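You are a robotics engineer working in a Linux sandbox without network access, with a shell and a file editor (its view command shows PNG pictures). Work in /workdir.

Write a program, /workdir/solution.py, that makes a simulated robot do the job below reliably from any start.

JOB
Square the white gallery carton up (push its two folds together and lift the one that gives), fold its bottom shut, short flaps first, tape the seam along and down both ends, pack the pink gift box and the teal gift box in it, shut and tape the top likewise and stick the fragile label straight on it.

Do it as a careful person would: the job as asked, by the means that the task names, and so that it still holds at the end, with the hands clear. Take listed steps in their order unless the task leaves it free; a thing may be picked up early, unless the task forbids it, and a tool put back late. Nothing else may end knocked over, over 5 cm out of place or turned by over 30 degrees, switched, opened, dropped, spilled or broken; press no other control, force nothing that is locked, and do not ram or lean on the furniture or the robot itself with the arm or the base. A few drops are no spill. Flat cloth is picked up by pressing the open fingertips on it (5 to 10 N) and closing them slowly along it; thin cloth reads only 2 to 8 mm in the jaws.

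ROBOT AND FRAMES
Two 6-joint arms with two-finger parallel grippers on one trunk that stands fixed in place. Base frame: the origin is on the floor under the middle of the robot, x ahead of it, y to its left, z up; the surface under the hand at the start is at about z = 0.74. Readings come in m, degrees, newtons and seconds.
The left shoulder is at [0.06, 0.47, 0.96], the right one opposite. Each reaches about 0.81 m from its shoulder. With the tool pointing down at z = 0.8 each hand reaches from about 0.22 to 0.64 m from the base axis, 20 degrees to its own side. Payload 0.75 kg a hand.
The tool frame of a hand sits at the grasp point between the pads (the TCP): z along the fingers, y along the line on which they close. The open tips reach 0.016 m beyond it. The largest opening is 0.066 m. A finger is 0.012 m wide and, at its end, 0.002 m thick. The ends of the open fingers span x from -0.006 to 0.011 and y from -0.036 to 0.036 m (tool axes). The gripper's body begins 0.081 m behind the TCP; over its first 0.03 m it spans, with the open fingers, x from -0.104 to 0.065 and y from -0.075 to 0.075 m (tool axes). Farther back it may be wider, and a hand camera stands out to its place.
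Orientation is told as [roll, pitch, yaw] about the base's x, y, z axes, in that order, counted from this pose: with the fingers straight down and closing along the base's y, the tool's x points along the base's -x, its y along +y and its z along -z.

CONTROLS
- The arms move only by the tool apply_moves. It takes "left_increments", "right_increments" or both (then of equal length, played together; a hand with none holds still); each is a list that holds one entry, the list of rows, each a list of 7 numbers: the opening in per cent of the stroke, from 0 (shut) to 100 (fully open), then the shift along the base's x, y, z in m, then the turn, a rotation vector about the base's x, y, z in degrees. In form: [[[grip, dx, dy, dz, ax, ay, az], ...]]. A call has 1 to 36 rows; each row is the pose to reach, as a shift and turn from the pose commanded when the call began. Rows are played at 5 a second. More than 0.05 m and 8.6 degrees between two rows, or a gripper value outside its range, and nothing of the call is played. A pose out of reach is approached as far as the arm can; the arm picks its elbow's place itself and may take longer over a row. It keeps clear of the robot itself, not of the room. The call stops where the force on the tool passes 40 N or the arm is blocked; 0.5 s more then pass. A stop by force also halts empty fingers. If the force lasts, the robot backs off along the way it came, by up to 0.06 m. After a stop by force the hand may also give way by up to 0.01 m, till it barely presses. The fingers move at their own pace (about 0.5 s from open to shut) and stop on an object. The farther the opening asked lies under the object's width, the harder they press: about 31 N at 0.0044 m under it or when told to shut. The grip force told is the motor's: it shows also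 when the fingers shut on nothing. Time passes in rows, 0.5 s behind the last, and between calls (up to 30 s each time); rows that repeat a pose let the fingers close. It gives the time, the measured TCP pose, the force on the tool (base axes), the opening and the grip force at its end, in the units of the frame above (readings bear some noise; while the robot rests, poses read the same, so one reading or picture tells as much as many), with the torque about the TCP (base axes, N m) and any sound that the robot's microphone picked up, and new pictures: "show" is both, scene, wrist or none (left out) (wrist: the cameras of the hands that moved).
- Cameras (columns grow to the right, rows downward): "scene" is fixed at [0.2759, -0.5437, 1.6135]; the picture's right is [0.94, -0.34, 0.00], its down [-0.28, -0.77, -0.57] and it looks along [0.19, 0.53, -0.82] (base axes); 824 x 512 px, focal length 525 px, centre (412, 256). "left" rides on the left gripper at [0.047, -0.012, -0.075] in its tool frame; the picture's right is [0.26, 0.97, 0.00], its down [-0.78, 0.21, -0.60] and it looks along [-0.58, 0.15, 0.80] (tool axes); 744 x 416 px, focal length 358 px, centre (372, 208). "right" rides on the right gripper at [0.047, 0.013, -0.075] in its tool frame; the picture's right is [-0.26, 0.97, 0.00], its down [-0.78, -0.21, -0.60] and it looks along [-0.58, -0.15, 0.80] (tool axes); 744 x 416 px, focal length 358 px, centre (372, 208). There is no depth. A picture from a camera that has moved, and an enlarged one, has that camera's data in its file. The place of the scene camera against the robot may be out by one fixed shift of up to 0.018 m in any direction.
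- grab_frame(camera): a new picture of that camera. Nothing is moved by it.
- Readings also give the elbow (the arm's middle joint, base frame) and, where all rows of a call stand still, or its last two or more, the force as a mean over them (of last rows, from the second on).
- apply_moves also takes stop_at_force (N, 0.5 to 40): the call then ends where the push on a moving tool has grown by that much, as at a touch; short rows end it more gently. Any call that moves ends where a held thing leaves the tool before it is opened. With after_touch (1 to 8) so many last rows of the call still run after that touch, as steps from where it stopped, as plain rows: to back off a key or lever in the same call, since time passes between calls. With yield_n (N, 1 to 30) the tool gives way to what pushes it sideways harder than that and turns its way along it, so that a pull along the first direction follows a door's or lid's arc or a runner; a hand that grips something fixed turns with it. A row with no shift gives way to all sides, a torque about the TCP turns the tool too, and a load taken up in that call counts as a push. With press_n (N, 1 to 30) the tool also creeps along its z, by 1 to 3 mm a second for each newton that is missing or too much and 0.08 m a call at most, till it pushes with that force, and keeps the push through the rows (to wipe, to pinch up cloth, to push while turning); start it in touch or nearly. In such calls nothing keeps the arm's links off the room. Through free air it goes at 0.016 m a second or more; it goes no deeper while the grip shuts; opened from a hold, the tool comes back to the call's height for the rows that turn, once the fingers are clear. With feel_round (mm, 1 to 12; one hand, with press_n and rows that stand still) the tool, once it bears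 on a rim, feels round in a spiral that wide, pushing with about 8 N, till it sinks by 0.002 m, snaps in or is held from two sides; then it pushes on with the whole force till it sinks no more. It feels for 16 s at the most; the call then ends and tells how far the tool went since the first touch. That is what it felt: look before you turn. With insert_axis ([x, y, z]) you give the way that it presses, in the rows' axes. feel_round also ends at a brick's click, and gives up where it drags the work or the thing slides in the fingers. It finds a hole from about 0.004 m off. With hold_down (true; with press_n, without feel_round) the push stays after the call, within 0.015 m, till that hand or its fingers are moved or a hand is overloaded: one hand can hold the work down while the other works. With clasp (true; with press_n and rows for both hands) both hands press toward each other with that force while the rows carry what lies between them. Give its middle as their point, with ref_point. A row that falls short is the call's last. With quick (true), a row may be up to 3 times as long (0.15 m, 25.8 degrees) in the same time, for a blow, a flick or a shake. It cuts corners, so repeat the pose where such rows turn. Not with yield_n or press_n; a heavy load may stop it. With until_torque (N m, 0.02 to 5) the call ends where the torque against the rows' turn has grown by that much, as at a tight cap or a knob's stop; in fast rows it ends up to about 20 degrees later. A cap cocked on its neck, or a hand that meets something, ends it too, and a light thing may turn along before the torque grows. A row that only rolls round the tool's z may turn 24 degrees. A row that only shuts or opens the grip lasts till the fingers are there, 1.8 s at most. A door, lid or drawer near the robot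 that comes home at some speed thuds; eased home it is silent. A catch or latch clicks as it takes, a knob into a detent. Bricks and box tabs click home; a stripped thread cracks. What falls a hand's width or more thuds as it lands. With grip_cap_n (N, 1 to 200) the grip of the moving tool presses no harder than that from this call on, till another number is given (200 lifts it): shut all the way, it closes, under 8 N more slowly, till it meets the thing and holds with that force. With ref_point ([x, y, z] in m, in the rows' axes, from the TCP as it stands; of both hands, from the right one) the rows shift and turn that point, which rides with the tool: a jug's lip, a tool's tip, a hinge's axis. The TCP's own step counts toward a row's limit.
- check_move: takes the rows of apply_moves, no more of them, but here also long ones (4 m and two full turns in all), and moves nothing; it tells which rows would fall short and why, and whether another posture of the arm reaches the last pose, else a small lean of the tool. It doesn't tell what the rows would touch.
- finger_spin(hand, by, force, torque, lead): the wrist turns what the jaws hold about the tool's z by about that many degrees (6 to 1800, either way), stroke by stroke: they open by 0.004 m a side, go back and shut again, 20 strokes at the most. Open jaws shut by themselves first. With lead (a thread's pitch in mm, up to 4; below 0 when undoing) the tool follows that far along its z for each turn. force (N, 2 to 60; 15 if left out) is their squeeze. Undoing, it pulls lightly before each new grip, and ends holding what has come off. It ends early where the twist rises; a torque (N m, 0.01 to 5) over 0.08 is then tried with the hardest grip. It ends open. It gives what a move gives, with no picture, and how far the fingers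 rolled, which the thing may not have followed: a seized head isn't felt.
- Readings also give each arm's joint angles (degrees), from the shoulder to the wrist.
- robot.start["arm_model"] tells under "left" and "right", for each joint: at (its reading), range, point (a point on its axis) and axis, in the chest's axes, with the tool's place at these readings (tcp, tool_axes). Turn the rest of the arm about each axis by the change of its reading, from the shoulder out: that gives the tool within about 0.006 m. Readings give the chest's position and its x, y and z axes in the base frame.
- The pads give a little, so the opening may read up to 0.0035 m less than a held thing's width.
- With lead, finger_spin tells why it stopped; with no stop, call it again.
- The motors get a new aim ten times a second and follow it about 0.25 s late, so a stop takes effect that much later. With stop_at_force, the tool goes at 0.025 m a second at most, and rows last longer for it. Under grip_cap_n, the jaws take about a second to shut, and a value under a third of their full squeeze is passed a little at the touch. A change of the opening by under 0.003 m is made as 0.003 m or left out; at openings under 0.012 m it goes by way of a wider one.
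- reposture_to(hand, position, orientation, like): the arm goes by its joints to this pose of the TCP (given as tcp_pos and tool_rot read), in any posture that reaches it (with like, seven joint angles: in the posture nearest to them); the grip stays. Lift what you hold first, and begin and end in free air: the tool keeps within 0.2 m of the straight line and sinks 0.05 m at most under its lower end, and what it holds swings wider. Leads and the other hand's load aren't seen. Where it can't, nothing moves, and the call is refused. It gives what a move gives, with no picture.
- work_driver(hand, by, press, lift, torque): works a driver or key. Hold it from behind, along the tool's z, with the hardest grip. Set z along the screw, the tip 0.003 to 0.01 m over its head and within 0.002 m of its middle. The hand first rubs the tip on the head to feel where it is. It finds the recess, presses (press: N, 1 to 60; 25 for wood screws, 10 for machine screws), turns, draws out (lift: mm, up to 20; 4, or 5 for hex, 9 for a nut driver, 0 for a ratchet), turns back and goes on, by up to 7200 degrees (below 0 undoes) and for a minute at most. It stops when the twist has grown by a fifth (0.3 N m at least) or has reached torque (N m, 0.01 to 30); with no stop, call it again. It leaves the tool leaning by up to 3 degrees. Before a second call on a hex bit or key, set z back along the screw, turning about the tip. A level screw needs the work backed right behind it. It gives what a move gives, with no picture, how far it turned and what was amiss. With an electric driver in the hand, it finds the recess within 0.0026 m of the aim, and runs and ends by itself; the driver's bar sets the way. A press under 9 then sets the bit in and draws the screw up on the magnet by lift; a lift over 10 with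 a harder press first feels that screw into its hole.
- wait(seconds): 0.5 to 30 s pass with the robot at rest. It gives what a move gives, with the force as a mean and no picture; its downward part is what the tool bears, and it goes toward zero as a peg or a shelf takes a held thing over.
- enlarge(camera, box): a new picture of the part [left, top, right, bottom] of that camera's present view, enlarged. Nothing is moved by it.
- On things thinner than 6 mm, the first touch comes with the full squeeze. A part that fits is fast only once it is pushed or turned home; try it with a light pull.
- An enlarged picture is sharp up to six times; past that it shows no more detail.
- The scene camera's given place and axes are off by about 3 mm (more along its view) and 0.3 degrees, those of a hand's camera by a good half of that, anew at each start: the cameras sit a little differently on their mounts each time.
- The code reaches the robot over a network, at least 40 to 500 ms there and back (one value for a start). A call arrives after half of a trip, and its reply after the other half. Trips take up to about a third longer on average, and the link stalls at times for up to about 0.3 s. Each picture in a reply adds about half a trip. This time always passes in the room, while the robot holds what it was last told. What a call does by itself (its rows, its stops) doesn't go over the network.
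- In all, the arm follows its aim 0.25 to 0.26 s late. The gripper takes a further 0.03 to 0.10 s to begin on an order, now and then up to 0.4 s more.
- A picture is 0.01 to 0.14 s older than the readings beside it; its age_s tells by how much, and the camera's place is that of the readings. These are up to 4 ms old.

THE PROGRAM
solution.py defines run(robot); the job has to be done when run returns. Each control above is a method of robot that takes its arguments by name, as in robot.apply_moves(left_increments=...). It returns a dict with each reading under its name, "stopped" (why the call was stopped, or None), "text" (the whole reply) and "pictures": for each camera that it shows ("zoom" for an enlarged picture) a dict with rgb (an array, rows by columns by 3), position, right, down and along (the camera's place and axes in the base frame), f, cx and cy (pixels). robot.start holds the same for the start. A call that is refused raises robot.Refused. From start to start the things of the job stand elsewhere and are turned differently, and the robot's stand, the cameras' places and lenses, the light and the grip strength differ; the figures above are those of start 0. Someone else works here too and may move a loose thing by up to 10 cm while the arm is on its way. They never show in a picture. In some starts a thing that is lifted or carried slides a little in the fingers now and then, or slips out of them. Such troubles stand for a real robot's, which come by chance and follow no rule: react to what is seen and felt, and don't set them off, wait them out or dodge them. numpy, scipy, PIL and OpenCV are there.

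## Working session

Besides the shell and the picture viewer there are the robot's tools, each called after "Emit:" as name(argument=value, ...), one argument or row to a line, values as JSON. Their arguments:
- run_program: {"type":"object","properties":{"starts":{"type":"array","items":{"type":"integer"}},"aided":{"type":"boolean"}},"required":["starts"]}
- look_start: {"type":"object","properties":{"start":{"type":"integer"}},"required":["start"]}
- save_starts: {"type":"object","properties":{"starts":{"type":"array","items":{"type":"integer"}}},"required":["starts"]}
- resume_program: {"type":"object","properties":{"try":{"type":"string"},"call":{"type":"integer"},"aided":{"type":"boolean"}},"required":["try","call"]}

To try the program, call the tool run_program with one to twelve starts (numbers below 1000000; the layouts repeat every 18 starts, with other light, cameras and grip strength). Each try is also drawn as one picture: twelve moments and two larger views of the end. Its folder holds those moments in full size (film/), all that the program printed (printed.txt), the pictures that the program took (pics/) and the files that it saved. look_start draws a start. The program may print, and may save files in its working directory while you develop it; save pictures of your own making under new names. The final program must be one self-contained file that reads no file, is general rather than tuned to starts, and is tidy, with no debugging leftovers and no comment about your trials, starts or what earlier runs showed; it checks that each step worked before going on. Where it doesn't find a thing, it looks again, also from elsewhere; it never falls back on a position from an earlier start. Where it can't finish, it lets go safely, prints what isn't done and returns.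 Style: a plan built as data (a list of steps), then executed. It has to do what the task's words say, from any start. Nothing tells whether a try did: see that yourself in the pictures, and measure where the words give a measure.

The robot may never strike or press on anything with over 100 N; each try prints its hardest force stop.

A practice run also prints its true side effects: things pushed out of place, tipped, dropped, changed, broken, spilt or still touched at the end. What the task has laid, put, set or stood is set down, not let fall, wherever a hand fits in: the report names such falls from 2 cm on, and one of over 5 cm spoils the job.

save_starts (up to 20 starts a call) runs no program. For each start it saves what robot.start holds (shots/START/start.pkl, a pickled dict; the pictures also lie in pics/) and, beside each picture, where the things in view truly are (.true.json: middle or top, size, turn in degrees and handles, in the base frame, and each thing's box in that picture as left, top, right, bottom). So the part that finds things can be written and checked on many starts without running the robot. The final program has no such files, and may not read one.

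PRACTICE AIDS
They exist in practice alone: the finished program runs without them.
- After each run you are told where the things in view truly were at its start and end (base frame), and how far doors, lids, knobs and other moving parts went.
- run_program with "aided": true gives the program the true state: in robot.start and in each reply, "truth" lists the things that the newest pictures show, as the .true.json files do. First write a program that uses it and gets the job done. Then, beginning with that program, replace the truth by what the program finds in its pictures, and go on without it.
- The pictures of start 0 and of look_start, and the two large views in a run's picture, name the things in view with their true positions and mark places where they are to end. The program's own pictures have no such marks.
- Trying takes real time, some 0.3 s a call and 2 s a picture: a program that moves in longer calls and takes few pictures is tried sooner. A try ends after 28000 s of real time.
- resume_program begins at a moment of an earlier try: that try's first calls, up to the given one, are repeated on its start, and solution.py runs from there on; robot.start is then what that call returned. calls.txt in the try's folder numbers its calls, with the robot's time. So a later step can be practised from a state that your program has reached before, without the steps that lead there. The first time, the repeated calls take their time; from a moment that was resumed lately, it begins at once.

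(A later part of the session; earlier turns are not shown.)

```bash
cd /workdir; cat src/e_space.py src/f_mover.py src/g_things.py
```

```text
# -------------------------------------------------------------- free space


class Boxes:
    """Oriented boxes: middles, axes and half sizes, with any leading dimensions."""

    def __init__(self, middle, axes, half):
        self.middle, self.axes, self.half = middle, axes, np.broadcast_to(half, middle.shape)

    @staticmethod
    def spanning(*spans):
        """Boxes along the axes, each given as (x0, x1, y0, y1, z0, z1)."""
        s = np.array(spans, float).reshape(-1, 3, 2)
        return Boxes(s.mean(2), np.tile(np.eye(3), (len(s), 1, 1)), np.abs(s[..., 1] - s[..., 0]) / 2)

    @staticmethod
    def join(parts):
        return Boxes(np.concatenate([b.middle for b in parts], -2), np.concatenate([b.axes for b in parts], -3),
                     np.concatenate([b.half for b in parts], -2))

    def carried(self, p, R):
        """The boxes, moved by one pose or by many."""
        return Boxes(p[..., None, :] + self.middle @ np.swapaxes(R, -1, -2), R[..., None, :, :] @ self.axes, self.half)

    def at(self, frame):
        return self.carried(frame.p, frame.R)

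    def grown(self, margin):
        return Boxes(self.middle, self.axes, self.half + margin)

    def lowest(self):
        return (self.middle[:, 2] - (np.abs(self.axes[:, 2]) * self.half).sum(1)).min()

    def edges(self, spacing):
        """Points along all but the shortest edges, and the edges' directions."""
        points, ways = [], []
        for middle, axes, half in zip(self.middle, self.axes, self.half):
            for axis in np.nonzero(half > 0.004)[0]:
                n = int(np.ceil(2 * half[axis] / spacing - 0.01))
                signs = np.stack(np.meshgrid((2 * np.arange(n) + 1) / n - 1, (-1, 1), (-1, 1)), -1).reshape(-1, 3)
                points.append(middle + (np.roll(signs, axis, 1) * half) @ axes.T)
                ways.append(np.tile(axes[:, axis], (4 * n, 1)))
        return np.concatenate(points), np.concatenate(ways)

    def entries(self, eye, points):
        """For each box, line from the eye to a point, and axis: how far along the line
        it comes between the box's faces; infinite where it misses the box."""
        start = np.einsum('kj,kji->ki', eye - self.middle, self.axes)[:, None]
        way = (points - eye) @ self.axes + 1e-12
        a, b = (-self.half[:, None] - start) / way, (self.half[:, None] - start) / way
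        near, far = np.minimum(a, b), np.maximum(a, b).min(-1, keepdims=True)
        return np.where((near.max(-1, keepdims=True) < far) & (far > 0), near, np.inf)

    def hide(self, eye, points, beyond=1.0):
        """Whether the line from the eye to each point, lengthened beyond times, meets a box."""
        return (self.entries(eye, points).max(-1) < beyond).any(0)

    def gaps(self, other, most=0.05):
        """For each of many poses of these boxes, their least separation from the others, capped."""
        shape = self.middle.shape[:1] + other.middle.shape[-2:]
        middle, half = np.broadcast_to(other.middle, shape), np.broadcast_to(other.half, shape)
        axes = np.broadcast_to(other.axes, shape + (3,))
        offset = np.einsum('nakj,nkji->naki', self.middle[:, :, None] - middle[:, None], axes)
        rough = np.linalg.norm(np.maximum(np.abs(offset) - half[:, None], 0), axis=-1)
        n, a, k = np.nonzero(rough - np.linalg.norm(self.half, axis=-1)[..., None] < most)
        t, ha, hb = offset[n, a, k], self.half[n, a], half[n, k]
        edges = np.swapaxes(self.axes[n, a], -1, -2) @ axes[n, k]
        crossed = np.cross(edges[:, :, None], np.eye(3)).reshape(-1, 9, 3)
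        length = np.linalg.norm(crossed, axis=-1, keepdims=True)
        normals = np.concatenate([edges, np.broadcast_to(np.eye(3), edges.shape),
                                  np.where(length > 1e-3, crossed / np.maximum(length, 1e-3), X)], 1)
        apart = (np.abs(normals @ t[..., None]) - np.abs(normals) @ hb[..., None]
                 - np.abs(normals @ np.swapaxes(edges, -1, -2)) @ ha[..., None]).max((1, 2))
        gaps = np.full(shape[0], float(most))
        np.minimum.at(gaps, n, apart)
        return gaps


HAND_BODY = Boxes.spanning((-0.030, 0.032, -0.076, 0.076, -0.104, -0.079),    # rail
                           (-0.114, 0.014, -0.025, 0.025, -0.143, -0.101),    # motor and depth camera
                           (0.030, 0.068, -0.033, 0.033, -0.098, -0.076),     # small camera
                           (-0.035, 0.035, -0.035, 0.035, -0.235, -0.140))    # wrist
FINGER_SLICES = ((-0.004, 0.014, 0.008, 0.000, 0.017), (-0.009, 0.019, 0.015, -0.020, 0.000),
                 (-0.015, 0.026, 0.025, -0.045, -0.020), (-0.027, 0.032, 0.028, -0.079, -0.045))
TABLE_TOP = 0.74
TABLE = Boxes.spanning((0.17, 1.3, -1, 1, 0.6, TABLE_TOP))
TRUNK = Boxes.spanning((-0.3, 0.17, -0.62, 0.62, 0.5, 0.833))


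def finger_boxes(opening, skip=0):
    """The fingers in tool axes, without their first skip slices."""
    return Boxes.spanning(*[(x0, x1, side * opening / 2, side * (opening / 2 + thick), z0, z1)
                            for x0, x1, thick, z0, z1 in FINGER_SLICES[skip:] for side in (1, -1)])


def hand_boxes(opening, skip=0):
    return Boxes.join([HAND_BODY, finger_boxes(opening, skip)])


def link_boxes(a, b, radius):
    along = unit(b - a)
    across = unit(np.cross(Z + 0.01 * X, along))
    half = np.linalg.norm(b - a, axis=-1, keepdims=True) / 2 * X + radius * vec(0.7, 1, 1)
    axes = np.stack([along, across, np.cross(along, across)], -1)
    return Boxes(((a + b) / 2)[..., None, :], axes[..., None, :, :], half[..., None, :])


def arm_boxes(arm, q, tool):
    """The arm at these joint readings, with the boxes that ride on its tool."""
    elbow, wrist, p, R = arm.chain(q + arm.errors[:6])
    shift = arm.errors[6:9] / 1000
    return Boxes.join([tool.carried(p + shift, R), link_boxes(elbow + shift, wrist + shift, 0.038),
                       link_boxes(arm.shoulder + 0 * elbow, elbow, 0.04)])


def find_route(start, goal, gaps, margin=0.015):
    """Corners of a way in joint space along which gaps(q) stays over the margin,
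    or over as much of it as the two ends have themselves."""
    ends = gaps(np.array([start, goal]))
    if ends[1] < -0.002:
        raise Trouble('there is no room for the hand')
    weight = vec(1, 1, 0.7, 0.4, 0.5, 0.3)

    def free(a, b):
        q = a + (b - a) * np.linspace(0, 1, 2 + int(np.abs((b - a) * weight).max() / 1.0))[:, None]
        need = np.minimum(*(gap - 0.001 + 0.0008 * np.abs((q - end) * weight).max(1)
                            for gap, end in zip(ends, (start, goal))))
        return (gaps(q) >= np.minimum(need, margin)).all()

    if free(start, goal):
        return [goal]
    random = np.random.default_rng(0)
    trees = [[start], [-1]], [[goal], [-1]]
    low = np.maximum(np.minimum(start, goal) - vec(35, 45, 35, 50, 45, 60), JOINT_LOW)
    high = np.minimum(np.maximum(start, goal) + vec(35, 15, 35, 50, 45, 60), JOINT_HIGH)
    for i in range(4000):
        (nodes, parents), (others, _) = trees[i % 2], trees[1 - i % 2]
        sample = random.uniform(low, high)
        near = int(np.argmin(np.linalg.norm((np.array(nodes) - sample) * weight, axis=1)))
        reach = random.choice([4, 10, 25]) / np.linalg.norm((sample - nodes[near]) * weight)
        new = nodes[near] + (sample - nodes[near]) * min(1, reach)
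        if not free(nodes[near], new):
            continue
        nodes.append(new)
        parents.append(near)
        meet = int(np.argmin(np.linalg.norm((np.array(others) - new) * weight, axis=1)))
        if free(new, others[meet]):
            break
    else:
        raise Trouble('no free way was found for the arm')
    halves = []
    for (nodes, parents), k in zip(trees, (len(nodes) - 1, meet)[::1 - 2 * (i % 2)]):
        halves.append([])
        while k >= 0:
            halves[-1].append(nodes[k])
            k = parents[k]
    way = halves[0][::-1] + halves[1]
    for _ in range(60):
        if len(way) < 3:
            break
        a, b = np.sort(random.uniform(0, len(way) - 1, 2))
        qa, qb = (way[int(s)] + (way[int(s) + 1] - way[int(s)]) * (s % 1) for s in (a, b))
        if int(a) < int(b) and free(qa, qb):
            way = way[:int(a) + 1] + [qa, qb] + way[int(b) + 1:]
    corners, k = [], 0
    while k < len(way) - 1:
        k = next(j for j in range(len(way) - 1, k, -1) if j == k + 1 or free(way[k], way[j]))
        corners.append(way[k])
    return corners


class Mover(Rig):
    """Finds postures and ways for the hands among the things on the table."""

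    def __init__(self, robot):
        super().__init__(robot)
        self.things = {}    # what stands on the table, by name

    def tool(self, h, opening=None, skip=0):
        hand = hand_boxes(self.opening[h] if opening is None else opening, skip)
        return hand if self.loads[h] is None else Boxes.join([hand, self.loads[h]])

    def surroundings(self, h, ignore=()):
        parts = [TRUNK] + [thing.boxes() for name, thing in self.things.items() if name not in ignore]
        if 'table' not in ignore:
            parts.append(TABLE)
        if other(h) not in ignore:
            parts.append(arm_boxes(self.arms[other(h)], self.goal[other(h)], self.tool(other(h))))
        return Boxes.join(parts)

    @contextlib.contextmanager
    def keeping_clear(self, parts):
        """Plans made meanwhile also avoid these boxes."""
        self.things['reserved'] = Thing(Frame(Z * 0), Boxes.join(parts))
        try:
            yield
        finally:
            del self.things['reserved']

    def rate(self, h, frames, tool, around):
        """The better wrist posture for a path, as (score, joints); a score under 0 rules it out."""
        best = -np.inf, None
        for q in self.arms[h].solve(frames):
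            if not leeway(q).min() > 1:
                continue
            swing = np.abs(np.diff(q[:, 3], prepend=q[0, 3]))[np.abs(q[:, 4]) < 20].max(initial=0)
            ease = min(leeway(q).min() / 12, (np.abs(q[[0, -1], 4]).min() - 8) / 15, (q[:, 2].min() - 22) / 22,
                       (45 - swing) / 30)
            if ease < 0:
                continue
            score = min(1, ease, arm_boxes(self.arms[h], q, tool).gaps(around, 0.02).min() / 0.015)
            score *= 1 - np.abs(q[0] - self.goal[h]).sum() / 4000
            if score > best[0]:
                best = score, q
        return best

    def choose(self, h, path, options, opening=None, ignore=(), skip=2, free_start=True):
        """Ranks the options as (score, option, joints). Each path(*option) has to begin in free air;
        later on, the ignored things and the fingers' first skip slices don't count."""
        tool, around = self.tool(h, opening, skip), self.surroundings(h, ignore)
        whole, everything = self.tool(h, opening), self.surroundings(h) if free_start else around
        rated = []
        for i, option in enumerate(options):
            score, q = self.rate(h, path(*option), tool, around)
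            if score > 0 and arm_boxes(self.arms[h], q[:1], whole).gaps(everything, 0.01)[0] > 0.001:
                rated.append((score * (1 - 0.15 * i / len(options)), option, q))
        if not rated:
            raise NoPosture(f'the {h} hand has no posture for {path.__name__.replace("_", " ")}')
        return sorted(rated, key=lambda r: -r[0])

    def travel(self, h, q, opening=None):
        """Goes to these joint readings round whatever is in the way."""
        if opening is not None and opening < self.opening[h]:
            self.move(**{h: opening})
        tool, around = self.tool(h, opening), self.surroundings(h)
        if np.abs(q - self.goal[h]).max() > 0.01:
            route = find_route(self.goal[h], q, lambda rows: arm_boxes(self.arms[h], rows, tool).gaps(around, 0.02))
            self.sweep(h, route, opening)

    def approach(self, h, path, options, opening=None, ignore=(), skip=2):
        """Goes to the beginning of the best path, and gives its option."""
        _, option, q = self.choose(h, path, options, opening, ignore, skip)[0]
        self.travel(h, q[0], opening)
        return option

    def room(self, name, frames, thing=None):
        """The least gap between the thing at these frames and the other things."""
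        others = [TRUNK] + [one.boxes() for other_name, one in self.things.items() if other_name != name]
        shape = (thing or self.things[name]).own_shape()
        return shape.carried(np.array([f.p for f in frames]), np.array([f.R for f in frames])).gaps(Boxes.join(others)).min()
# ------------------------------------------------------------------ things

LENGTH, WIDTH, HEIGHT = 0.2, 0.14, 0.1       # the carton, between its creases
FLAP, CARD, INSET = 0.07, 0.0035, 0.003
SHORT, LONG, SIDES = (0, 180), (90, 270), (0, 90, 180, 270)
CREASE = {0: 0.047, 90: 0.051, 180: 0.047, 270: 0.051}    # from the middle of each wall
GIFTS = 'pink gift box', 'teal gift box'
GIFT = vec(0.125, 0.056, 0.034)
GIFT_SHAPE = Boxes.spanning((-GIFT[0] / 2, GIFT[0] / 2, -GIFT[1] / 2, GIFT[1] / 2, 0, GIFT[2]))
GIFT_LID = Boxes.spanning((-GIFT[0] / 2, GIFT[0] / 2, -GIFT[1] / 2, GIFT[1] / 2, 0.014, GIFT[2]))
# The label: x toward its red band. Its feeder has the same frame.
LABEL_END = 0.057
LABEL_SHAPE = Boxes.spanning((-LABEL_END, LABEL_END, -0.038, 0.038, -0.0005, 0))
LABEL_WHITE = Boxes.spanning((-LABEL_END, 0.0365, -0.038, 0.038, -0.0005, 0))
LABEL_BAND = Boxes.spanning((0.0365, LABEL_END, -0.038, 0.038, -0.0005, 0))
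FEEDER_TOP = 0.075
FEEDER_SHAPE = Boxes.join([Boxes.spanning((-0.022, 0.085, -0.058, 0.058, -FEEDER_TOP, -0.002)), LABEL_WHITE])
BOARD_SHAPE = Boxes.spanning(*[(0.03 * k, 0.3, -1, 1, 0.09 * k, 0.09 * k + 0.09) for k in range(3)])
CLUTTER_SHAPE = Boxes.spanning((0.2, 1, -1, 1, 0, 0.11))    # where things may stand that are not yet found
# The tape gun, lying on its side: x toward the nose, z along the rollers.
GUN_ROLL, ROLL_RADIUS, HUB_RADIUS, TAPE_HALF = vec(0.036, 0.0105, 0), 0.054, 0.037, 0.024
GUN_ROLLER, ROLLER_RADIUS = vec(0.143, -0.051, 0), 0.012
GUN_HANDLE = Boxes.spanning((-0.15, -0.023, -0.0275, -0.007, -0.016, 0.013))
GUN_SHAPE = Boxes.join([GUN_HANDLE, Boxes.spanning(
    (-0.016, 0.092, -0.03, 0.047, -0.029, 0.029), (0, 0.076, -0.046, 0.063, -0.029, 0.029),
    (0.09, 0.134, -0.055, 0, -0.029, 0.026), (0.131, 0.155, -0.0635, -0.0395, -0.029, 0.026))])


class Thing:
    """A rigid thing: its frame, its shape in that frame, its colour, and the part that has this colour."""
    spread = 0.01, 0.01, 4    # how far a fit may take the parameters of varied()

    def __init__(self, frame, shape, colour=None, coloured=None):
        self.frame, self.shape, self.colour, self.coloured = frame, shape, colour, coloured

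    def boxes(self):
        return self.shape.at(self.frame)

    def body(self):
        return self.boxes() if self.coloured is None else self.coloured.at(self.frame)

    def coloured_toward(self, eye, points):
        """Whether the eye, looking toward each point, sees the thing's colour."""
        return self.body().hide(eye, points, 9)

    def edges(self):
        return self.body().edges(0.005)

    def at(self, frame):
        thing = copy.copy(self)
        thing.frame = frame
        return thing

    def moved(self, x, y, turn):
        return self.at(self.frame.turned(rz(turn), self.frame.p) + vec(x, y, 0))

    def varied(self, parameters):
        return self.moved(*parameters)

    def on_table(self):
        return self.at(self.frame + Z * (TABLE_TOP - self.boxes().lowest()))

    def own_shape(self):
        return self.boxes().at(self.frame.inverse())


class Gun(Thing):
    """The tape gun; it is known by its red handle and its amber roll."""

    def __init__(self, frame):
        turns = rz(np.arange(0, 180, 15))
        roll = Boxes(np.tile(GUN_ROLL, (len(turns), 1)), turns, vec(ROLL_RADIUS, 0.1316 * ROLL_RADIUS, TAPE_HALF))
        super().__init__(frame, GUN_SHAPE, 'glowing', Boxes.join([GUN_HANDLE, roll]))

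    def edges(self):
        turns = rz(np.arange(0, 360, 7.5))
        rings = [(GUN_ROLL + radius * turns[..., 0] + Z * z, turns[..., 1]) for radius, z in
                 ((ROLL_RADIUS, TAPE_HALF), (ROLL_RADIUS, -TAPE_HALF), (HUB_RADIUS, TAPE_HALF))]
        points, ways = map(np.concatenate, zip(GUN_HANDLE.edges(0.008), *rings))
        return self.frame(points), ways @ self.frame.R.T


class Carton(Thing):
    """The carton. Its frame lies in its middle, x along the seams, z toward the flaps in work.
    A wall is named by the heading of its outer face, a flap by its wall and its end (1 upper, -1 lower).
    Skew is how far the short walls are turned from square; flap angles count inward from straight."""

    def __init__(self, frame, skew, flaps, front):
        super().__init__(frame, None, 'white')
        self.skew, self.flaps, self.front = skew, flaps, front

    @property
    def spread(self):
        """A flap stays straight until it is bent; the carton can rock only where it stands on its flaps."""
        in_work = self.frame.R[2, 2] > 0.7 and min(self.flaps[side, 1] for side in LONG) < 85
        flaps = [10 if end == 1 and in_work or 4 < self.flaps[side, end] < 80 else 0.3 for end in (1, -1) for side in SIDES]
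        rock = 0.8 if abs(self.frame.R[2, 2]) > 0.7 else 0.05
        return 0.01, 0.01, 4, rock, rock, 5, *flaps

    def bent(self, flaps, skew=None):
        return Carton(self.frame, self.skew if skew is None else skew, {**self.flaps, **flaps}, self.front)

    def varied(self, p):
        flaps = zip([(side, end) for end in (1, -1) for side in SIDES], p[6:])
        carton = self.bent({flap: self.flaps[flap] + change for flap, change in flaps}, self.skew + p[5])
        rocked = spin(vec(p[3], p[4], 0) + rotvec(self.level().R @ self.frame.R.T))
        return carton.at(self.frame.turned(rocked, self.frame.p)).moved(*p[:3]).on_table()

    def level(self):
        """The nearest frame in which it rests flat on an end or a wall."""
        ups = [self.frame.R[:, 2], -self.frame.R[:, 2]] + [self.wall(side).R[:, 0] for side in SIDES]
        up = max(ups, key=lambda v: v[2])
        return Frame(self.frame.p, Rotation.align_vectors(Z, up)[0].as_matrix() @ self.frame.R)

    def base(self):
        """The middle of the front wall's inner face: x away from the upper flaps, z into the carton."""
        return self.wall(self.front) @ Frame(-X * CARD / 2, -np.column_stack([Z, Y, X]))

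    def sheared(self, skew):
        """The carton with another skew, its front wall left where it is."""
        carton = self.bent({}, skew)
        return carton.at(carton.frame + (self.base().p - carton.base().p))

    def from_other_end(self):
        """The same carton, with z toward its other flaps."""
        return Carton(Frame(self.frame.p, self.frame.R @ rx(180)), -self.skew,
                      {(-side % 360, -end): angle for (side, end), angle in self.flaps.items()}, -self.front % 360)

    def facing(self, way):
        """The same carton, with x the way along its seams that is nearer to this one."""
        if self.frame.R[:, 0] @ way >= 0:
            return self
        return Carton(Frame(self.frame.p, self.frame.R @ rz(180)), self.skew,
                      {((side + 180) % 360, end): angle for (side, end), angle in self.flaps.items()},
                      (self.front + 180) % 360)

    def wall(self, side):
        """A wall's frame: x out of its face, z toward the upper flaps."""
        if side in SHORT:
            R, middle = rz(side + self.skew), rz(side) @ X * LENGTH / 2
        else:
            R, middle = rz(side), rz(side + self.skew) @ X * WIDTH / 2
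        return self.frame @ Frame(middle + R @ X * CARD / 2, R)

    def flap(self, side, end=1, angle=None):
        """A flap's frame: x out of its face, z from its crease to its edge."""
        angle = self.flaps[side, end] if angle is None else angle
        return self.wall(side) @ Frame(Z * end * CREASE[side], rx(90 - 90 * end) @ ry(-angle))

    def boxes(self):
        parts = []
        for side in SIDES:
            half = (WIDTH if side in SHORT else LENGTH) / 2
            wall = Boxes.spanning((-CARD / 2, CARD / 2, -half, half, -CREASE[side], CREASE[side]))
            flap = Boxes.spanning((-CARD / 2, CARD / 2, INSET - half, half - INSET, 0, FLAP))
            parts += [wall.at(self.wall(side))] + [flap.at(self.flap(side, end)) for end in (1, -1)]
        return Boxes.join(parts)

    def body(self):
        """It is too dark inside to see through the middle."""
        across = WIDTH / 2 * cosd(self.skew)
        return Boxes.join([self.boxes(), Boxes.spanning((-LENGTH / 2, LENGTH / 2, -across, across, -0.001, 0.001)).at(self.frame)])

    def coloured_toward(self, eye, points):
        """The cut edges of the flaps are brown."""
        body = self.body()
        entries = body.entries(eye, points)
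        box = entries.max(-1).argmin(0)
        entry = entries[box, np.arange(len(points))]
        hit = eye + (points - eye) * np.minimum(entry.max(-1, keepdims=True), 9)
        outer = ((hit - body.middle[box]) * body.axes[box, :, 2]).sum(1) > 0.004 - FLAP / 2
        cut = (box % 3 > 0) & (entry.argmax(-1) > 0) & outer
        return np.isfinite(entry[:, 0]) & (box < 12) & ~cut

    def edges(self):
        return self.boxes().edges(0.01)


def flat_carton():
    """The carton as it comes: on its front wall, with its bottom flaps toward the robot."""
    flaps = {(side, end): 0.0 for side in SIDES for end in (1, -1)}
    return Carton(Frame(vec(0, 0, 0), np.column_stack([Y, -Z, -X])), -88.0, flaps, 90).on_table()
```

```bash
cd /workdir; cat src/h_sight.py src/i_eyes.py src/j_hands.py
```

```text
# ------------------------------------------------- fitting shapes to pictures

STEPS = 24    # samples on either side of an edge
SURE = 0.7    # the share of a thing's border that has to be borne out


class Outline:
    """The edges of a thing that one view shows: pixels, normals, and on which side the thing lies."""

    def __init__(self, view, thing):
        points, ways = thing.edges()
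        body, eye = thing.body(), view.frame.p
        index = np.nonzero(view.shows(points))[0]
        index = index[~body.grown(-0.0003).hide(eye, points[index])]
        along = view.project(points[index] + 0.001 * ways[index]) - view.project(points[index])
        scale = view.f / view.frame.local(points[index])[:, 2]
        clear = np.linalg.norm(along, axis=1) > 0.00025 * scale
        self.view, self.index, self.scale = view, index[clear], scale[clear]
        self.points, self.along = points[self.index], unit(along[clear])
        self.pixels, self.normals = view.project(self.points), self.along[:, ::-1] * vec(1, -1)
        beside = self.pixels + np.multiply.outer(vec(-0.002, -0.0005, 0.0005, 0.002), self.normals * self.scale[:, None])
        coloured = thing.coloured_toward(eye, eye + view.rays(beside.reshape(-1, 2))).reshape(4, -1)
        self.side = np.trunc(vec(1, 1, -1, -1) @ coloured / 2)

    def offsets(self, points, frame=None):
        """How far across its edge each point of another pose of the thing appears, in metres."""
        return ((self.view.project(points[self.index], frame) - self.pixels) * self.normals).sum(1) / self.scale

    def profiles(self, colour, reach):
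        """Across each edge: how much the picture looks like an edge there, and like the thing's border."""
        across = np.linspace(-reach, reach, 2 * STEPS + 1) * self.scale[:, None]
        lines = self.pixels[:, None] + across[..., None] * self.normals[:, None]
        gap = np.maximum(0.8, 1.5 * reach / STEPS * self.scale)[:, None, None] * self.normals[:, None]
        run = (0.0012 * self.scale)[:, None, None] * self.along[:, None]
        change = sum(self.view.tint(lines + gap + k * run) - self.view.tint(lines - gap + k * run) for k in (-1, 0, 1))
        strength = np.linalg.norm(change * vec(1, 1.5, 1.5), axis=-1) / 3
        like = sum(self.view.likeness(colour, lines - k * gap) - self.view.likeness(colour, lines + k * gap)
                   for k in (0.5, 1.5, 3)) / 3
        seen = self.view.within(lines)
        return seen * strength / (strength + 0.15), seen * like * self.side[:, None]

    def judge(self, colour):
        """Marks the points at which the picture has an edge, and those at which it has the thing's border.
        Gives the evidence for the outline as a whole."""
        edge, border = (profile[:, STEPS - 2:STEPS + 3].max(1) for profile in self.profiles(colour, 0.014))
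        self.sharp, self.borne = edge > 0.4, border > 0.25
        return (edge - 0.35).sum() + (border - 0.25 * np.abs(self.side)).sum()


def climb(profiles, slopes, start, reach):
    """The change of parameters, in spreads, that lays the edges best on their profiles."""
    random, n = np.random.default_rng(0), len(start)
    slopes = (slopes * STEPS / reach).astype(np.float32)
    rows = np.arange(len(profiles), dtype=np.float32)
    profiles = profiles.astype(np.float32)

    def score(changes):
        columns = STEPS + changes.astype(np.float32) @ slopes.T
        values = cv2.remap(profiles, columns, np.broadcast_to(rows, columns.shape).copy(), cv2.INTER_LINEAR,
                           borderValue=0.1)
        return values.sum(1) - ((start + changes) ** 2).sum(1)

    moving = np.maximum((np.abs(slopes) > 0.2 * np.abs(slopes).max(0)).mean(0), 0.02) ** -0.5
    metric = (slopes * moving).T @ (slopes * moving) / len(slopes) / (0.35 * STEPS) ** 2 + np.eye(n)
    spread = np.linalg.inv(metric)
    best, cover = np.zeros(n), spread
    for _ in range(12):
        changes = random.multivariate_normal(best, cover, 300)
        elite = changes[np.argsort(-score(changes))[:30]]
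        cover = 0.3 * cover + 0.7 * (elite - best).T @ (elite - best) / len(elite) * 0.7
        best = elite.mean(0)
    for size in (2.0, 0.3):
        for k in range(n):
            changes = best + np.outer(np.linspace(-size, size, 41), np.eye(n)[k]) / np.sqrt(metric[k, k])
            best = changes[np.argmax(score(changes))]
    return best


class Fit:
    """build(parameters), fitted to views. Borne is the share of the thing's border that the pictures
    bear out; slack is how loosely they fix each parameter, in spreads."""

    def __init__(self, build, spread, views, reaches=(0.024, 0.009, 0.004)):
        spread = np.asarray(spread, float)
        p, self.borne, self.merit, self.slack = np.zeros(len(spread)), 0.0, 0.0, np.ones(len(spread))
        for reach in reaches + (None,):
            self.thing = build(p * spread)
            self.outlines = [o for o in (Outline(view, self.thing) for view in views) if len(o.index)]
            border = sum(np.abs(o.side).sum() for o in self.outlines)
            if border < 8:
                return
            nudged = [build((p + 0.01 * e) * spread).edges()[0] for e in np.eye(len(p))]
            slopes = np.concatenate([np.column_stack([o.offsets(points) / 0.01 for points in nudged])
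                                     for o in self.outlines])
            if reach:
                profiles = np.concatenate([sum(o.profiles(self.thing.colour, reach)) for o in self.outlines])
                p = p + climb(profiles, slopes, p, reach)
        for o in self.outlines:
            o.judge(self.thing.colour)
        widest = max(self.outlines, key=lambda o: np.abs(o.side).sum())
        self.borne = max(sum(o.borne.sum() for o in self.outlines) / border,
                         widest.borne.sum() / (np.abs(widest.side).sum() + 5))
        firm = slopes[np.concatenate([o.sharp | o.borne for o in self.outlines])] / 0.004
        self.slack = np.sqrt(np.diag(np.linalg.inv(firm.T @ firm + np.eye(len(p)))))
        self.merit = self.sure() + self.borne + len(firm) / (len(slopes) + 20)

    def sure(self):
        return self.borne > SURE and self.slack[:3].max() < 0.4


def border_contrast(thing, views, shifts):
    """For each shift of the thing, how well its colour ends at its border, from -1 to 1."""
    score, count = np.zeros(len(shifts)), np.zeros(len(shifts))
    (points, ways), body = thing.edges(), thing.body()
    some = np.linspace(0, len(points) - 1, min(len(points), 240)).astype(int)
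    points, ways = points[some], ways[some]
    tiles = np.round(shifts / 0.12) @ vec(1, 100, 0)
    for view in views:
        for tile in np.unique(tiles):
            here = tiles == tile
            eye = view.frame.p - shifts[here].mean(0)
            aside = unit(np.cross(ways, points - eye))
            behind, ahead = (body.hide(eye, points + s * 0.0007 * aside, 9) for s in (-1, 1))
            border = behind != ahead
            if not border.any():
                continue
            outward = aside[border] * np.where(behind[border], 0.007, -0.007)[:, None]
            inner, outer = (view.project(points[border] + s * outward + shifts[here, None]) for s in (-1, 1))
            seen = view.open_at(inner) & view.open_at(outer)
            contrast = view.likeness(thing.colour, inner) - view.likeness(thing.colour, outer)
            score[here] += (seen * contrast).mean(1)
            count[here] += seen.mean(1)
    return score / (np.maximum(count, 0.6) + 0.2)


def locate(guesses, views, shifts, most=5):
    """The likeliest shifted guesses, no two of them alike."""
    found = []
    for thing in guesses:
        middles = thing.body().middle
        pixels = [view.project(middles[::len(middles) // 3 + 1] + shifts[:, None]) for view in views]
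        likely = shifts[np.max([view.open_at(p) * view.likeness(thing.colour, p)
                                for view, p in zip(views, pixels)], axis=(0, 2)) > 0.5]
        if len(likely):
            scores = border_contrast(thing, views, likely)
            found.append((scores.max(), thing.at(thing.frame + likely[np.argmax(scores)])))
    best = []
    for _, thing in sorted(found, key=lambda f: -f[0]):
        if not any(np.abs(thing.edges()[0] - better.edges()[0]).max() < 0.025 for better in best):
            best.append(thing)
        if len(best) == most:
            break
    return best


def evidence(thing, views):
    return sum(outline.judge(thing.colour) for outline in (Outline(view, thing) for view in views) if len(outline.index))


def best_fit(things, views):
    return max((Fit(thing.varied, thing.spread, views) for thing in things), key=lambda fit: fit.merit, default=None)


def grid(xs, ys, step):
    x, y = np.meshgrid(np.arange(xs[0], xs[1] + 1e-6, step), np.arange(ys[0], ys[1] + 1e-6, step))
    return np.column_stack([x.ravel(), y.ravel(), np.zeros(x.size)])


# ----------------------------------------------------------------- looking

RESTS = [vec(waist, lean, elbow, 0, 180 - lean - elbow, 0) for lean, elbow in ((-15, 125), (-25, 105))
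         for waist in range(-50, 71, 20)]
ERROR_SPREAD = np.r_[[1, 1, 1, 3, 3, 4], [4] * 3, [2] * 3, [0.2] * 3]
SCENE_SPREAD = np.r_[[10] * 3, [0.4] * 3]
TABLE_GRID = grid((0.26, 0.72), (-0.74, 0.44), 0.008)
NEARBY = grid((-0.12, 0.12), (-0.12, 0.12), 0.008)


def looking(h, point, yaw, pitch, roll, distance):
    """The tool frame from which the hand's camera sees the point clear of the fingers."""
    gaze = unit(vec(-0.66, 0.1 if h == 'left' else -0.1, 0.75))
    return placed(point, aimed(yaw, pitch, roll), CAMERA_PLACE[h] + distance * gaze)


class Eyes(Mover):
    """Takes pictures, and keeps the things' places and the robot's own errors up to date."""

    def __init__(self, robot):
        super().__init__(robot)
        self.held = {}     # hand: what it holds
        self.casts = {}    # each camera's colour cast
        self.overview = None    # a whole picture of the scene camera
        self.views = []         # those of the last glance

    def own_boxes(self, h, q=None):
        return arm_boxes(self.arms[h], self.q(h) if q is None else q, self.tool(h))

    def picture(self, camera, name=None, points=None):
        """A view for finding the named thing; the scene camera's is enlarged round the points."""
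        picture = None
        if camera == 'scene' and points is not None:
            pixels, size = self.overview.project(points), np.array(self.overview.rgb.shape[1::-1])
            middle, half = (pixels.min(0) + pixels.max(0)) / 2, np.ptp(pixels, axis=0) / 2 + 0.05 * self.overview.f
            half = np.minimum(max(half / size) * size, size / 2)
            middle = np.clip(middle, half, size - half)
            box = np.r_[middle - half, middle + half].astype(int).tolist()
            picture = self.call('enlarge', camera='scene', box=box)['pictures']['zoom']
        view = self.view(camera, picture)
        view.arms = Boxes.join([finger_boxes(self.width(h)).at(self.pose(h)) if h == camera else
                                arm_boxes(self.arms[h], self.q(h), hand_boxes(self.width(h))).grown(0.003)
                                for h in HANDS])
        view.blockers = Boxes.join([view.arms] + [thing.boxes() for other_name, thing in self.things.items()
                                                  if other_name not in (name, 'clutter')]
                                   + [load.at(self.pose(h)) for h, load in self.loads.items()
                                      if load is not None and self.held[h].name != name])
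        view.cast = self.casts.get(camera, np.zeros(3))
        return view

    def clear_view(self, points, hands=HANDS):
        """Takes out of the scene camera's way whichever of these arms hides the points."""
        points = points[::max(1, len(points) // 150)]
        for h in hands:
            def hidden(q):
                return self.own_boxes(h, q).grown(0.01).hide(self.overview.frame.p, points).mean()
            if hidden(self.goal[h]) > 0.06:
                self.rest(h, hidden)

    def rest(self, h, cost=lambda q: 0):
        rests = np.array(RESTS)
        free = rests[arm_boxes(self.arms[h], rests, self.tool(h)).gaps(self.surroundings(h), 0.04) > 0.03]
        if not len(free):
            raise Trouble(f'there is no place for the {h} arm to wait')
        self.travel(h, min(free, key=lambda q: cost(q) + abs(q[0] - min(self.goal[h][0], 10)) / 3000))

    def lookouts(self, h, point, distances, facing, within):
        """Joint angles from which the hand's camera sees the point from about this side, the handiest first."""
        def a_look(*option):
            return [looking(h, point, *option)]

        options = [(yaw, pitch, roll, distance) for distance in distances for roll in (0, 60, -60, 120, -120, 180)
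                   for pitch in (0, -20, 25, 50) for yaw in range(-90, 91, 30)]
        options = [o for o in options if unit(a_look(*o)[0](CAMERA_PLACE[h]) - point) @ facing >= cosd(within)]
        ranking = self.choose(h, a_look, options, skip=0)
        return [q[0] for score, _, q in ranking if score > 0.6 * ranking[0][0]]

    def point_camera(self, h, point, distance, facing=Z, within=45):
        self.travel(h, self.lookouts(h, point, [distance], facing, within)[0], STROKE if self.loads[h] is None else None)
        self.call('wait', seconds=0.5)

    def look(self, h, name, *where):
        self.point_camera(h, *where)
        return self.picture(h, name)

    def sight(self, view, carton, spread, reaches):
        """The outline of the flat carton in a view whose camera may be out by this much, or None."""
        middle = carton.frame.p + grid((-0.08, 0.08), (-0.12, 0.12), 0.01)
        middle = middle[view.shows(middle)]
        if len(middle) < 30:
            return None
        view.cast = view.cast + np.median(view.tint(view.project(middle)[None])[0], 0) * vec(0, 1, 1)
        fit = Fit(lambda p: carton.at(carton.frame.turned(spin(p[:3]), view.frame.p) + p[3:]),
                  np.repeat(spread, 3), [view], reaches)
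        return fit.outlines[0] if fit.borne > SURE else None

    def adjust(self, carton, outlines):
        """Finds the errors of arms and cameras, and the carton's place, that explain its outlines."""
        spread = np.r_[ERROR_SPREAD, ERROR_SPREAD, SCENE_SPREAD, 0.02, 0.02, 3]
        points = carton.frame.local(carton.edges()[0])

        def parts(x):
            x = x * spread
            return {'left': x[:15], 'right': x[15:30], None: x[30:36]}, carton.moved(*x[36:])

        def misses(x):
            errors, moved = parts(x)
            offsets = [o.offsets(moved.frame(points), o.view.camera(errors[o.view.arm and o.view.arm.name]))[o.sharp]
                       * np.sqrt(20 / o.sharp.sum()) / 0.0004 for o in outlines]
            return np.concatenate(offsets + [x])

        solution = least_squares(misses, np.zeros(len(spread)), loss='soft_l1', f_scale=3)
        errors, moved = parts(solution.x)
        for h in HANDS:
            self.arms[h].errors = errors[h]
        self.scene_errors = errors[None]
        self.overview.frame = self.overview.camera(self.scene_errors)
        return moved

    def calibrate(self):
        """Looks at the flat carton from all sides with all cameras. Tells whether it lay still meanwhile."""
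        carton, outlines = self.things['carton'], []

        def from_above():
            self.clear_view(carton.edges()[0])
            return self.sight(self.picture('scene', 'carton', carton.edges()[0]), carton, (0.4, 0.012), (0.03, 0.012, 0.005))

        first = from_above()
        for h in HANDS:
            postures = np.array(self.lookouts(h, carton.frame.p + Y * 0.05 * self.arms[h].side, (0.3, 0.23, 0.38), Z, 58))
            visited, good = [], []
            while len(good) < 6 and len(visited) < 12:
                apart = np.min([np.linalg.norm((postures - q) * vec(2, 1.5, 1.5, 1, 1.5, 0.8), axis=1)
                                for q in visited], axis=0) if visited else -np.arange(len(postures))
                visited.append(postures[np.argmax(apart)])
                self.travel(h, visited[-1], STROKE)
                self.call('wait', seconds=0.6)
                outline = self.sight(self.picture(h, 'carton'), carton, (4, 0.008), (0.07, 0.03, 0.012, 0.005, 0.003))
                if outline is not None:
                    good.append(outline)
            if len(good) < 5:
                return False
            self.casts[h] = np.median([o.view.cast for o in good], 0)
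            outlines += good
            self.rest(h)
        last = from_above()
        if first is None or last is None:
            return False
        common, i, j = np.intersect1d(first.index, last.index, return_indices=True)
        if np.median(np.linalg.norm(first.points[i] - last.points[j], axis=1)) > 0.004:
            return False
        self.casts['scene'] = last.view.cast
        self.things['carton'] = self.adjust(carton, outlines + [first, last])
        return True

    def find_flat_carton(self):
        table = grid((0.3, 0.7), (-0.45, 0.35), 0.02) + Z * TABLE_TOP
        self.clear_view(table)
        view = self.picture('scene', 'carton')
        table = table[view.shows(table)]
        wood = np.median(view.tint(view.project(table)[None])[0], 0)
        view.cast = self.casts['scene'] = view.cast + (wood - vec(0, 0.33, 0.04)) * vec(0, 1, 1)
        guesses = locate([flat_carton().moved(0, 0, turn) for turn in range(-30, 31, 6)], [view], TABLE_GRID, 2)
        fit = max((Fit(lambda p: guess.moved(*p), Thing.spread, [view]) for guess in guesses),
                  key=lambda fit: fit.merit, default=None)
        if fit is None or fit.borne < 0.5:
            raise Trouble('the flat carton was not found')
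        self.things['carton'] = carton = fit.thing
        behind = np.arange(carton.frame.p[0] + 0.15, 0.95, 0.005)
        strips = np.stack(np.broadcast_arrays(behind[:, None], carton.frame.p[1] + np.linspace(-0.2, 0.2, 41), TABLE_TOP), -1)
        white = view.likeness('white', view.project(strips)).mean(1) > 0.25
        self.things.setdefault('board', Thing(Frame(vec(behind[np.argmax(np.r_[white[:-1], True])], 0, TABLE_TOP)), BOARD_SHAPE))

    def match(self, thing, views):
        """The best fit of the thing at its known place or, failing that, anywhere near it."""
        fit = Fit(thing.varied, thing.spread, views)
        if fit.sure() and fit.borne > 0.88:
            return fit
        guesses = locate([thing.moved(0, 0, turn) for turn in range(-40, 41, 8)], views, NEARBY, 3)
        return max([fit, best_fit(guesses, views) or fit], key=lambda f: f.merit + 0.05 * (f is fit))

    def adopt(self, name, views):
        fit = self.match(self.things[name], views)
        if fit.sure():
            self.things[name] = fit.thing
        return fit.sure()

    def glance(self, name, *hands):
        """Tells whether the thing is found with the scene camera and those of these hands, which stay put."""
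        points, cameras = self.things[name].edges()[0], hands
        if self.overview.within(self.overview.project(points)).mean() > 0.5:
            self.clear_view(points, [h for h in HANDS if h not in hands])
            cameras = 'scene', *hands
        self.views = [self.picture(camera, name, points) for camera in cameras]
        return bool(cameras) and self.adopt(name, self.views)

    def see(self, name):
        """Finds a thing anew: with the arms out of the way, else from the nearer hand, else all over the table."""
        if not self.glance(name):
            middle = self.things[name].edges()[0].mean(0)
            h = HANDS[int(middle[1] < -0.1)]
            if h in self.held or not self.adopt(name, [self.look(h, name, middle, 0.33)]):
                self.search(name, self.things[name])
        return self.things[name]

    def search(self, name, thing):
        """Looks for a thing all over the table, with the scene camera and then with those of the hands."""
        table = TABLE_GRID + Z * TABLE_TOP
        guesses = [thing.moved(0, 0, turn) for turn in range(-180, 180, 10)]
        guesses = [guess.at(guess.frame - guess.frame.p * vec(1, 1, 0)) for guess in guesses]
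        for camera, y in (('scene', 0), ('right', -0.5), ('left', 0.2), ('right', -0.2), ('left', 0)):
            if camera == 'scene':
                self.clear_view(table)
                view = self.picture('scene', name, table)
            else:
                view = self.look(camera, name, vec(0.47, y, TABLE_TOP), 0.36)
                self.rest(camera)
            fit = best_fit(locate(guesses, [view], TABLE_GRID), [view])
            if fit and fit.sure():
                self.things[name] = fit.thing
                return
        raise Trouble(f'the {name} was not found')
# ---------------------------------------------------------------- handling

Held = namedtuple('Held', 'name thing grip')    # grip: the tool's frame in the thing's
Way = namedtuple('Way', 'hand path options opening ignore', defaults=((),))    # as for Mover.choose
LEAD, TRAIL = vec(0.0005, 0, 0.017), vec(0.01, 0, 0.017)    # the two corners of a finger's end
FULL_GRIP = 200


def backed(frame, distance):
    return frame - frame.R[:, 2] * distance


def touching(point, R):
    """The tool frame that has the lowest corner of its shut fingers at the point."""
    return placed(point, R, min((corner + Y * y for corner in (LEAD, TRAIL) for y in (-0.002, 0.002)), key=lambda c: R[2] @ c))


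class Hands(Eyes):
    """Takes hold of things and lets them go."""

    def go(self, h, path, step=0.02, **pace):
        self.move(step, **pace, **{h: path})

    def close_in(self, name, *ways):
        """Takes the hands to the beginnings of their best paths to a thing and looks again from there,
        till the thing has stayed in its place. Gives the paths' options."""
        hands, doubted = [way.hand for way in ways], False
        for _ in range(5):
            chosen = [self.approach(h, path, options() if callable(options) else options, opening, (name, *ignore))
                      for h, path, options, opening, ignore in ways]
            if not self.glance(name, *hands) and not doubted:
                doubted = self.see(name)
                continue
            starts = {way.hand: way.path(*option)[0] for way, option in zip(ways, chosen)}
            if all(starts[h].near(self.aim(h), 0.015, 8) for h in hands):
                self.move(0.02, **starts)
                self.settle(*hands)
                return chosen
        raise Trouble(f'the {name} does not stay in its place')

    def take(self, h, name, widths, force=FULL_GRIP):
        """Shuts the fingers on a thing, which has to read between these widths."""
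        self.go(h, 0.0, hold=3 if force == FULL_GRIP else 5, options={'grip_cap_n': force})
        if not widths[0] <= self.width(h) <= widths[1]:
            raise Trouble(f'the {name} is not properly in the {h} hand')
        thing = self.things.pop(name)
        self.hold(h, name, thing, thing.frame.inverse() @ self.aim(h))

    def hold(self, h, name, thing, grip):
        self.held[h], self.loads[h] = Held(name, thing, grip), thing.own_shape().at(grip.inverse())

    def carried(self, h):
        """The thing in this hand, where it is now."""
        return self.held[h].thing.at(self.aim(h) @ self.held[h].grip.inverse())

    def release(self, h, opening, place=None):
        """Opens the fingers; the thing is then expected at this place, or on the table under the hand."""
        thing = self.carried(h)
        self.things[self.held.pop(h).name] = thing.at(place) if place else thing.on_table()
        self.loads[h] = None
        self.go(h, opening, hold=2)

    def put_down(self, h, place):
        def setting_it_down():
            return [frame + Z * 0.05, frame]

        frame = place @ self.held[h].grip
        self.approach(h, setting_it_down, [()], None, ('table',))
        self.go(h, frame + Z * 0.002, 0.008, hold=2)
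        self.release(h, STROKE, place)
        self.go(h, backed(frame, 0.07))

    def tip_height(self, h):
        """How far the shut fingers end above the table."""
        pose = self.pose(h)
        return pose.p[2] - touching(Z * TABLE_TOP, pose.R).p[2]

    def press(self, h, frame, force):
        self.go(h, self.pressing(h, frame, force), 0.005, hold=1)

    def lift_off(self, h, height=0.05):
        """Takes a pressing hand straight up from where it truly is."""
        frame = self.pose(h)
        self.go(h, [frame + Z * 0.005, frame + Z * height], 0.01)

    def withdraw(self, h):
        """Gets the hand clear of whatever it is near, and takes it to its place of rest."""
        now, tool, around = self.pose(h), self.tool(h), self.surroundings(h)
        if self.own_boxes(h, self.q(h)[None]).gaps(around)[0] < 0.008:
            back, best = -now.R[:, 2], (-np.inf, None)
            for way in (back, Z, unit(back + Z), unit(back * vec(1, 1, 0) + Z * 0.1)):
                frames = [now + way * distance for distance in np.linspace(0, 0.1, 11)]
                try:
                    q = self.arms[h].follow(frames, self.q(h))
                except Trouble:
                    continue
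                best = max(best, (arm_boxes(self.arms[h], q, tool).gaps(around, 0.01).sum(), frames), key=lambda b: b[0])
            if best[1]:
                self.go(h, [now, best[1][-1]], 0.012)
        self.rest(h)
```

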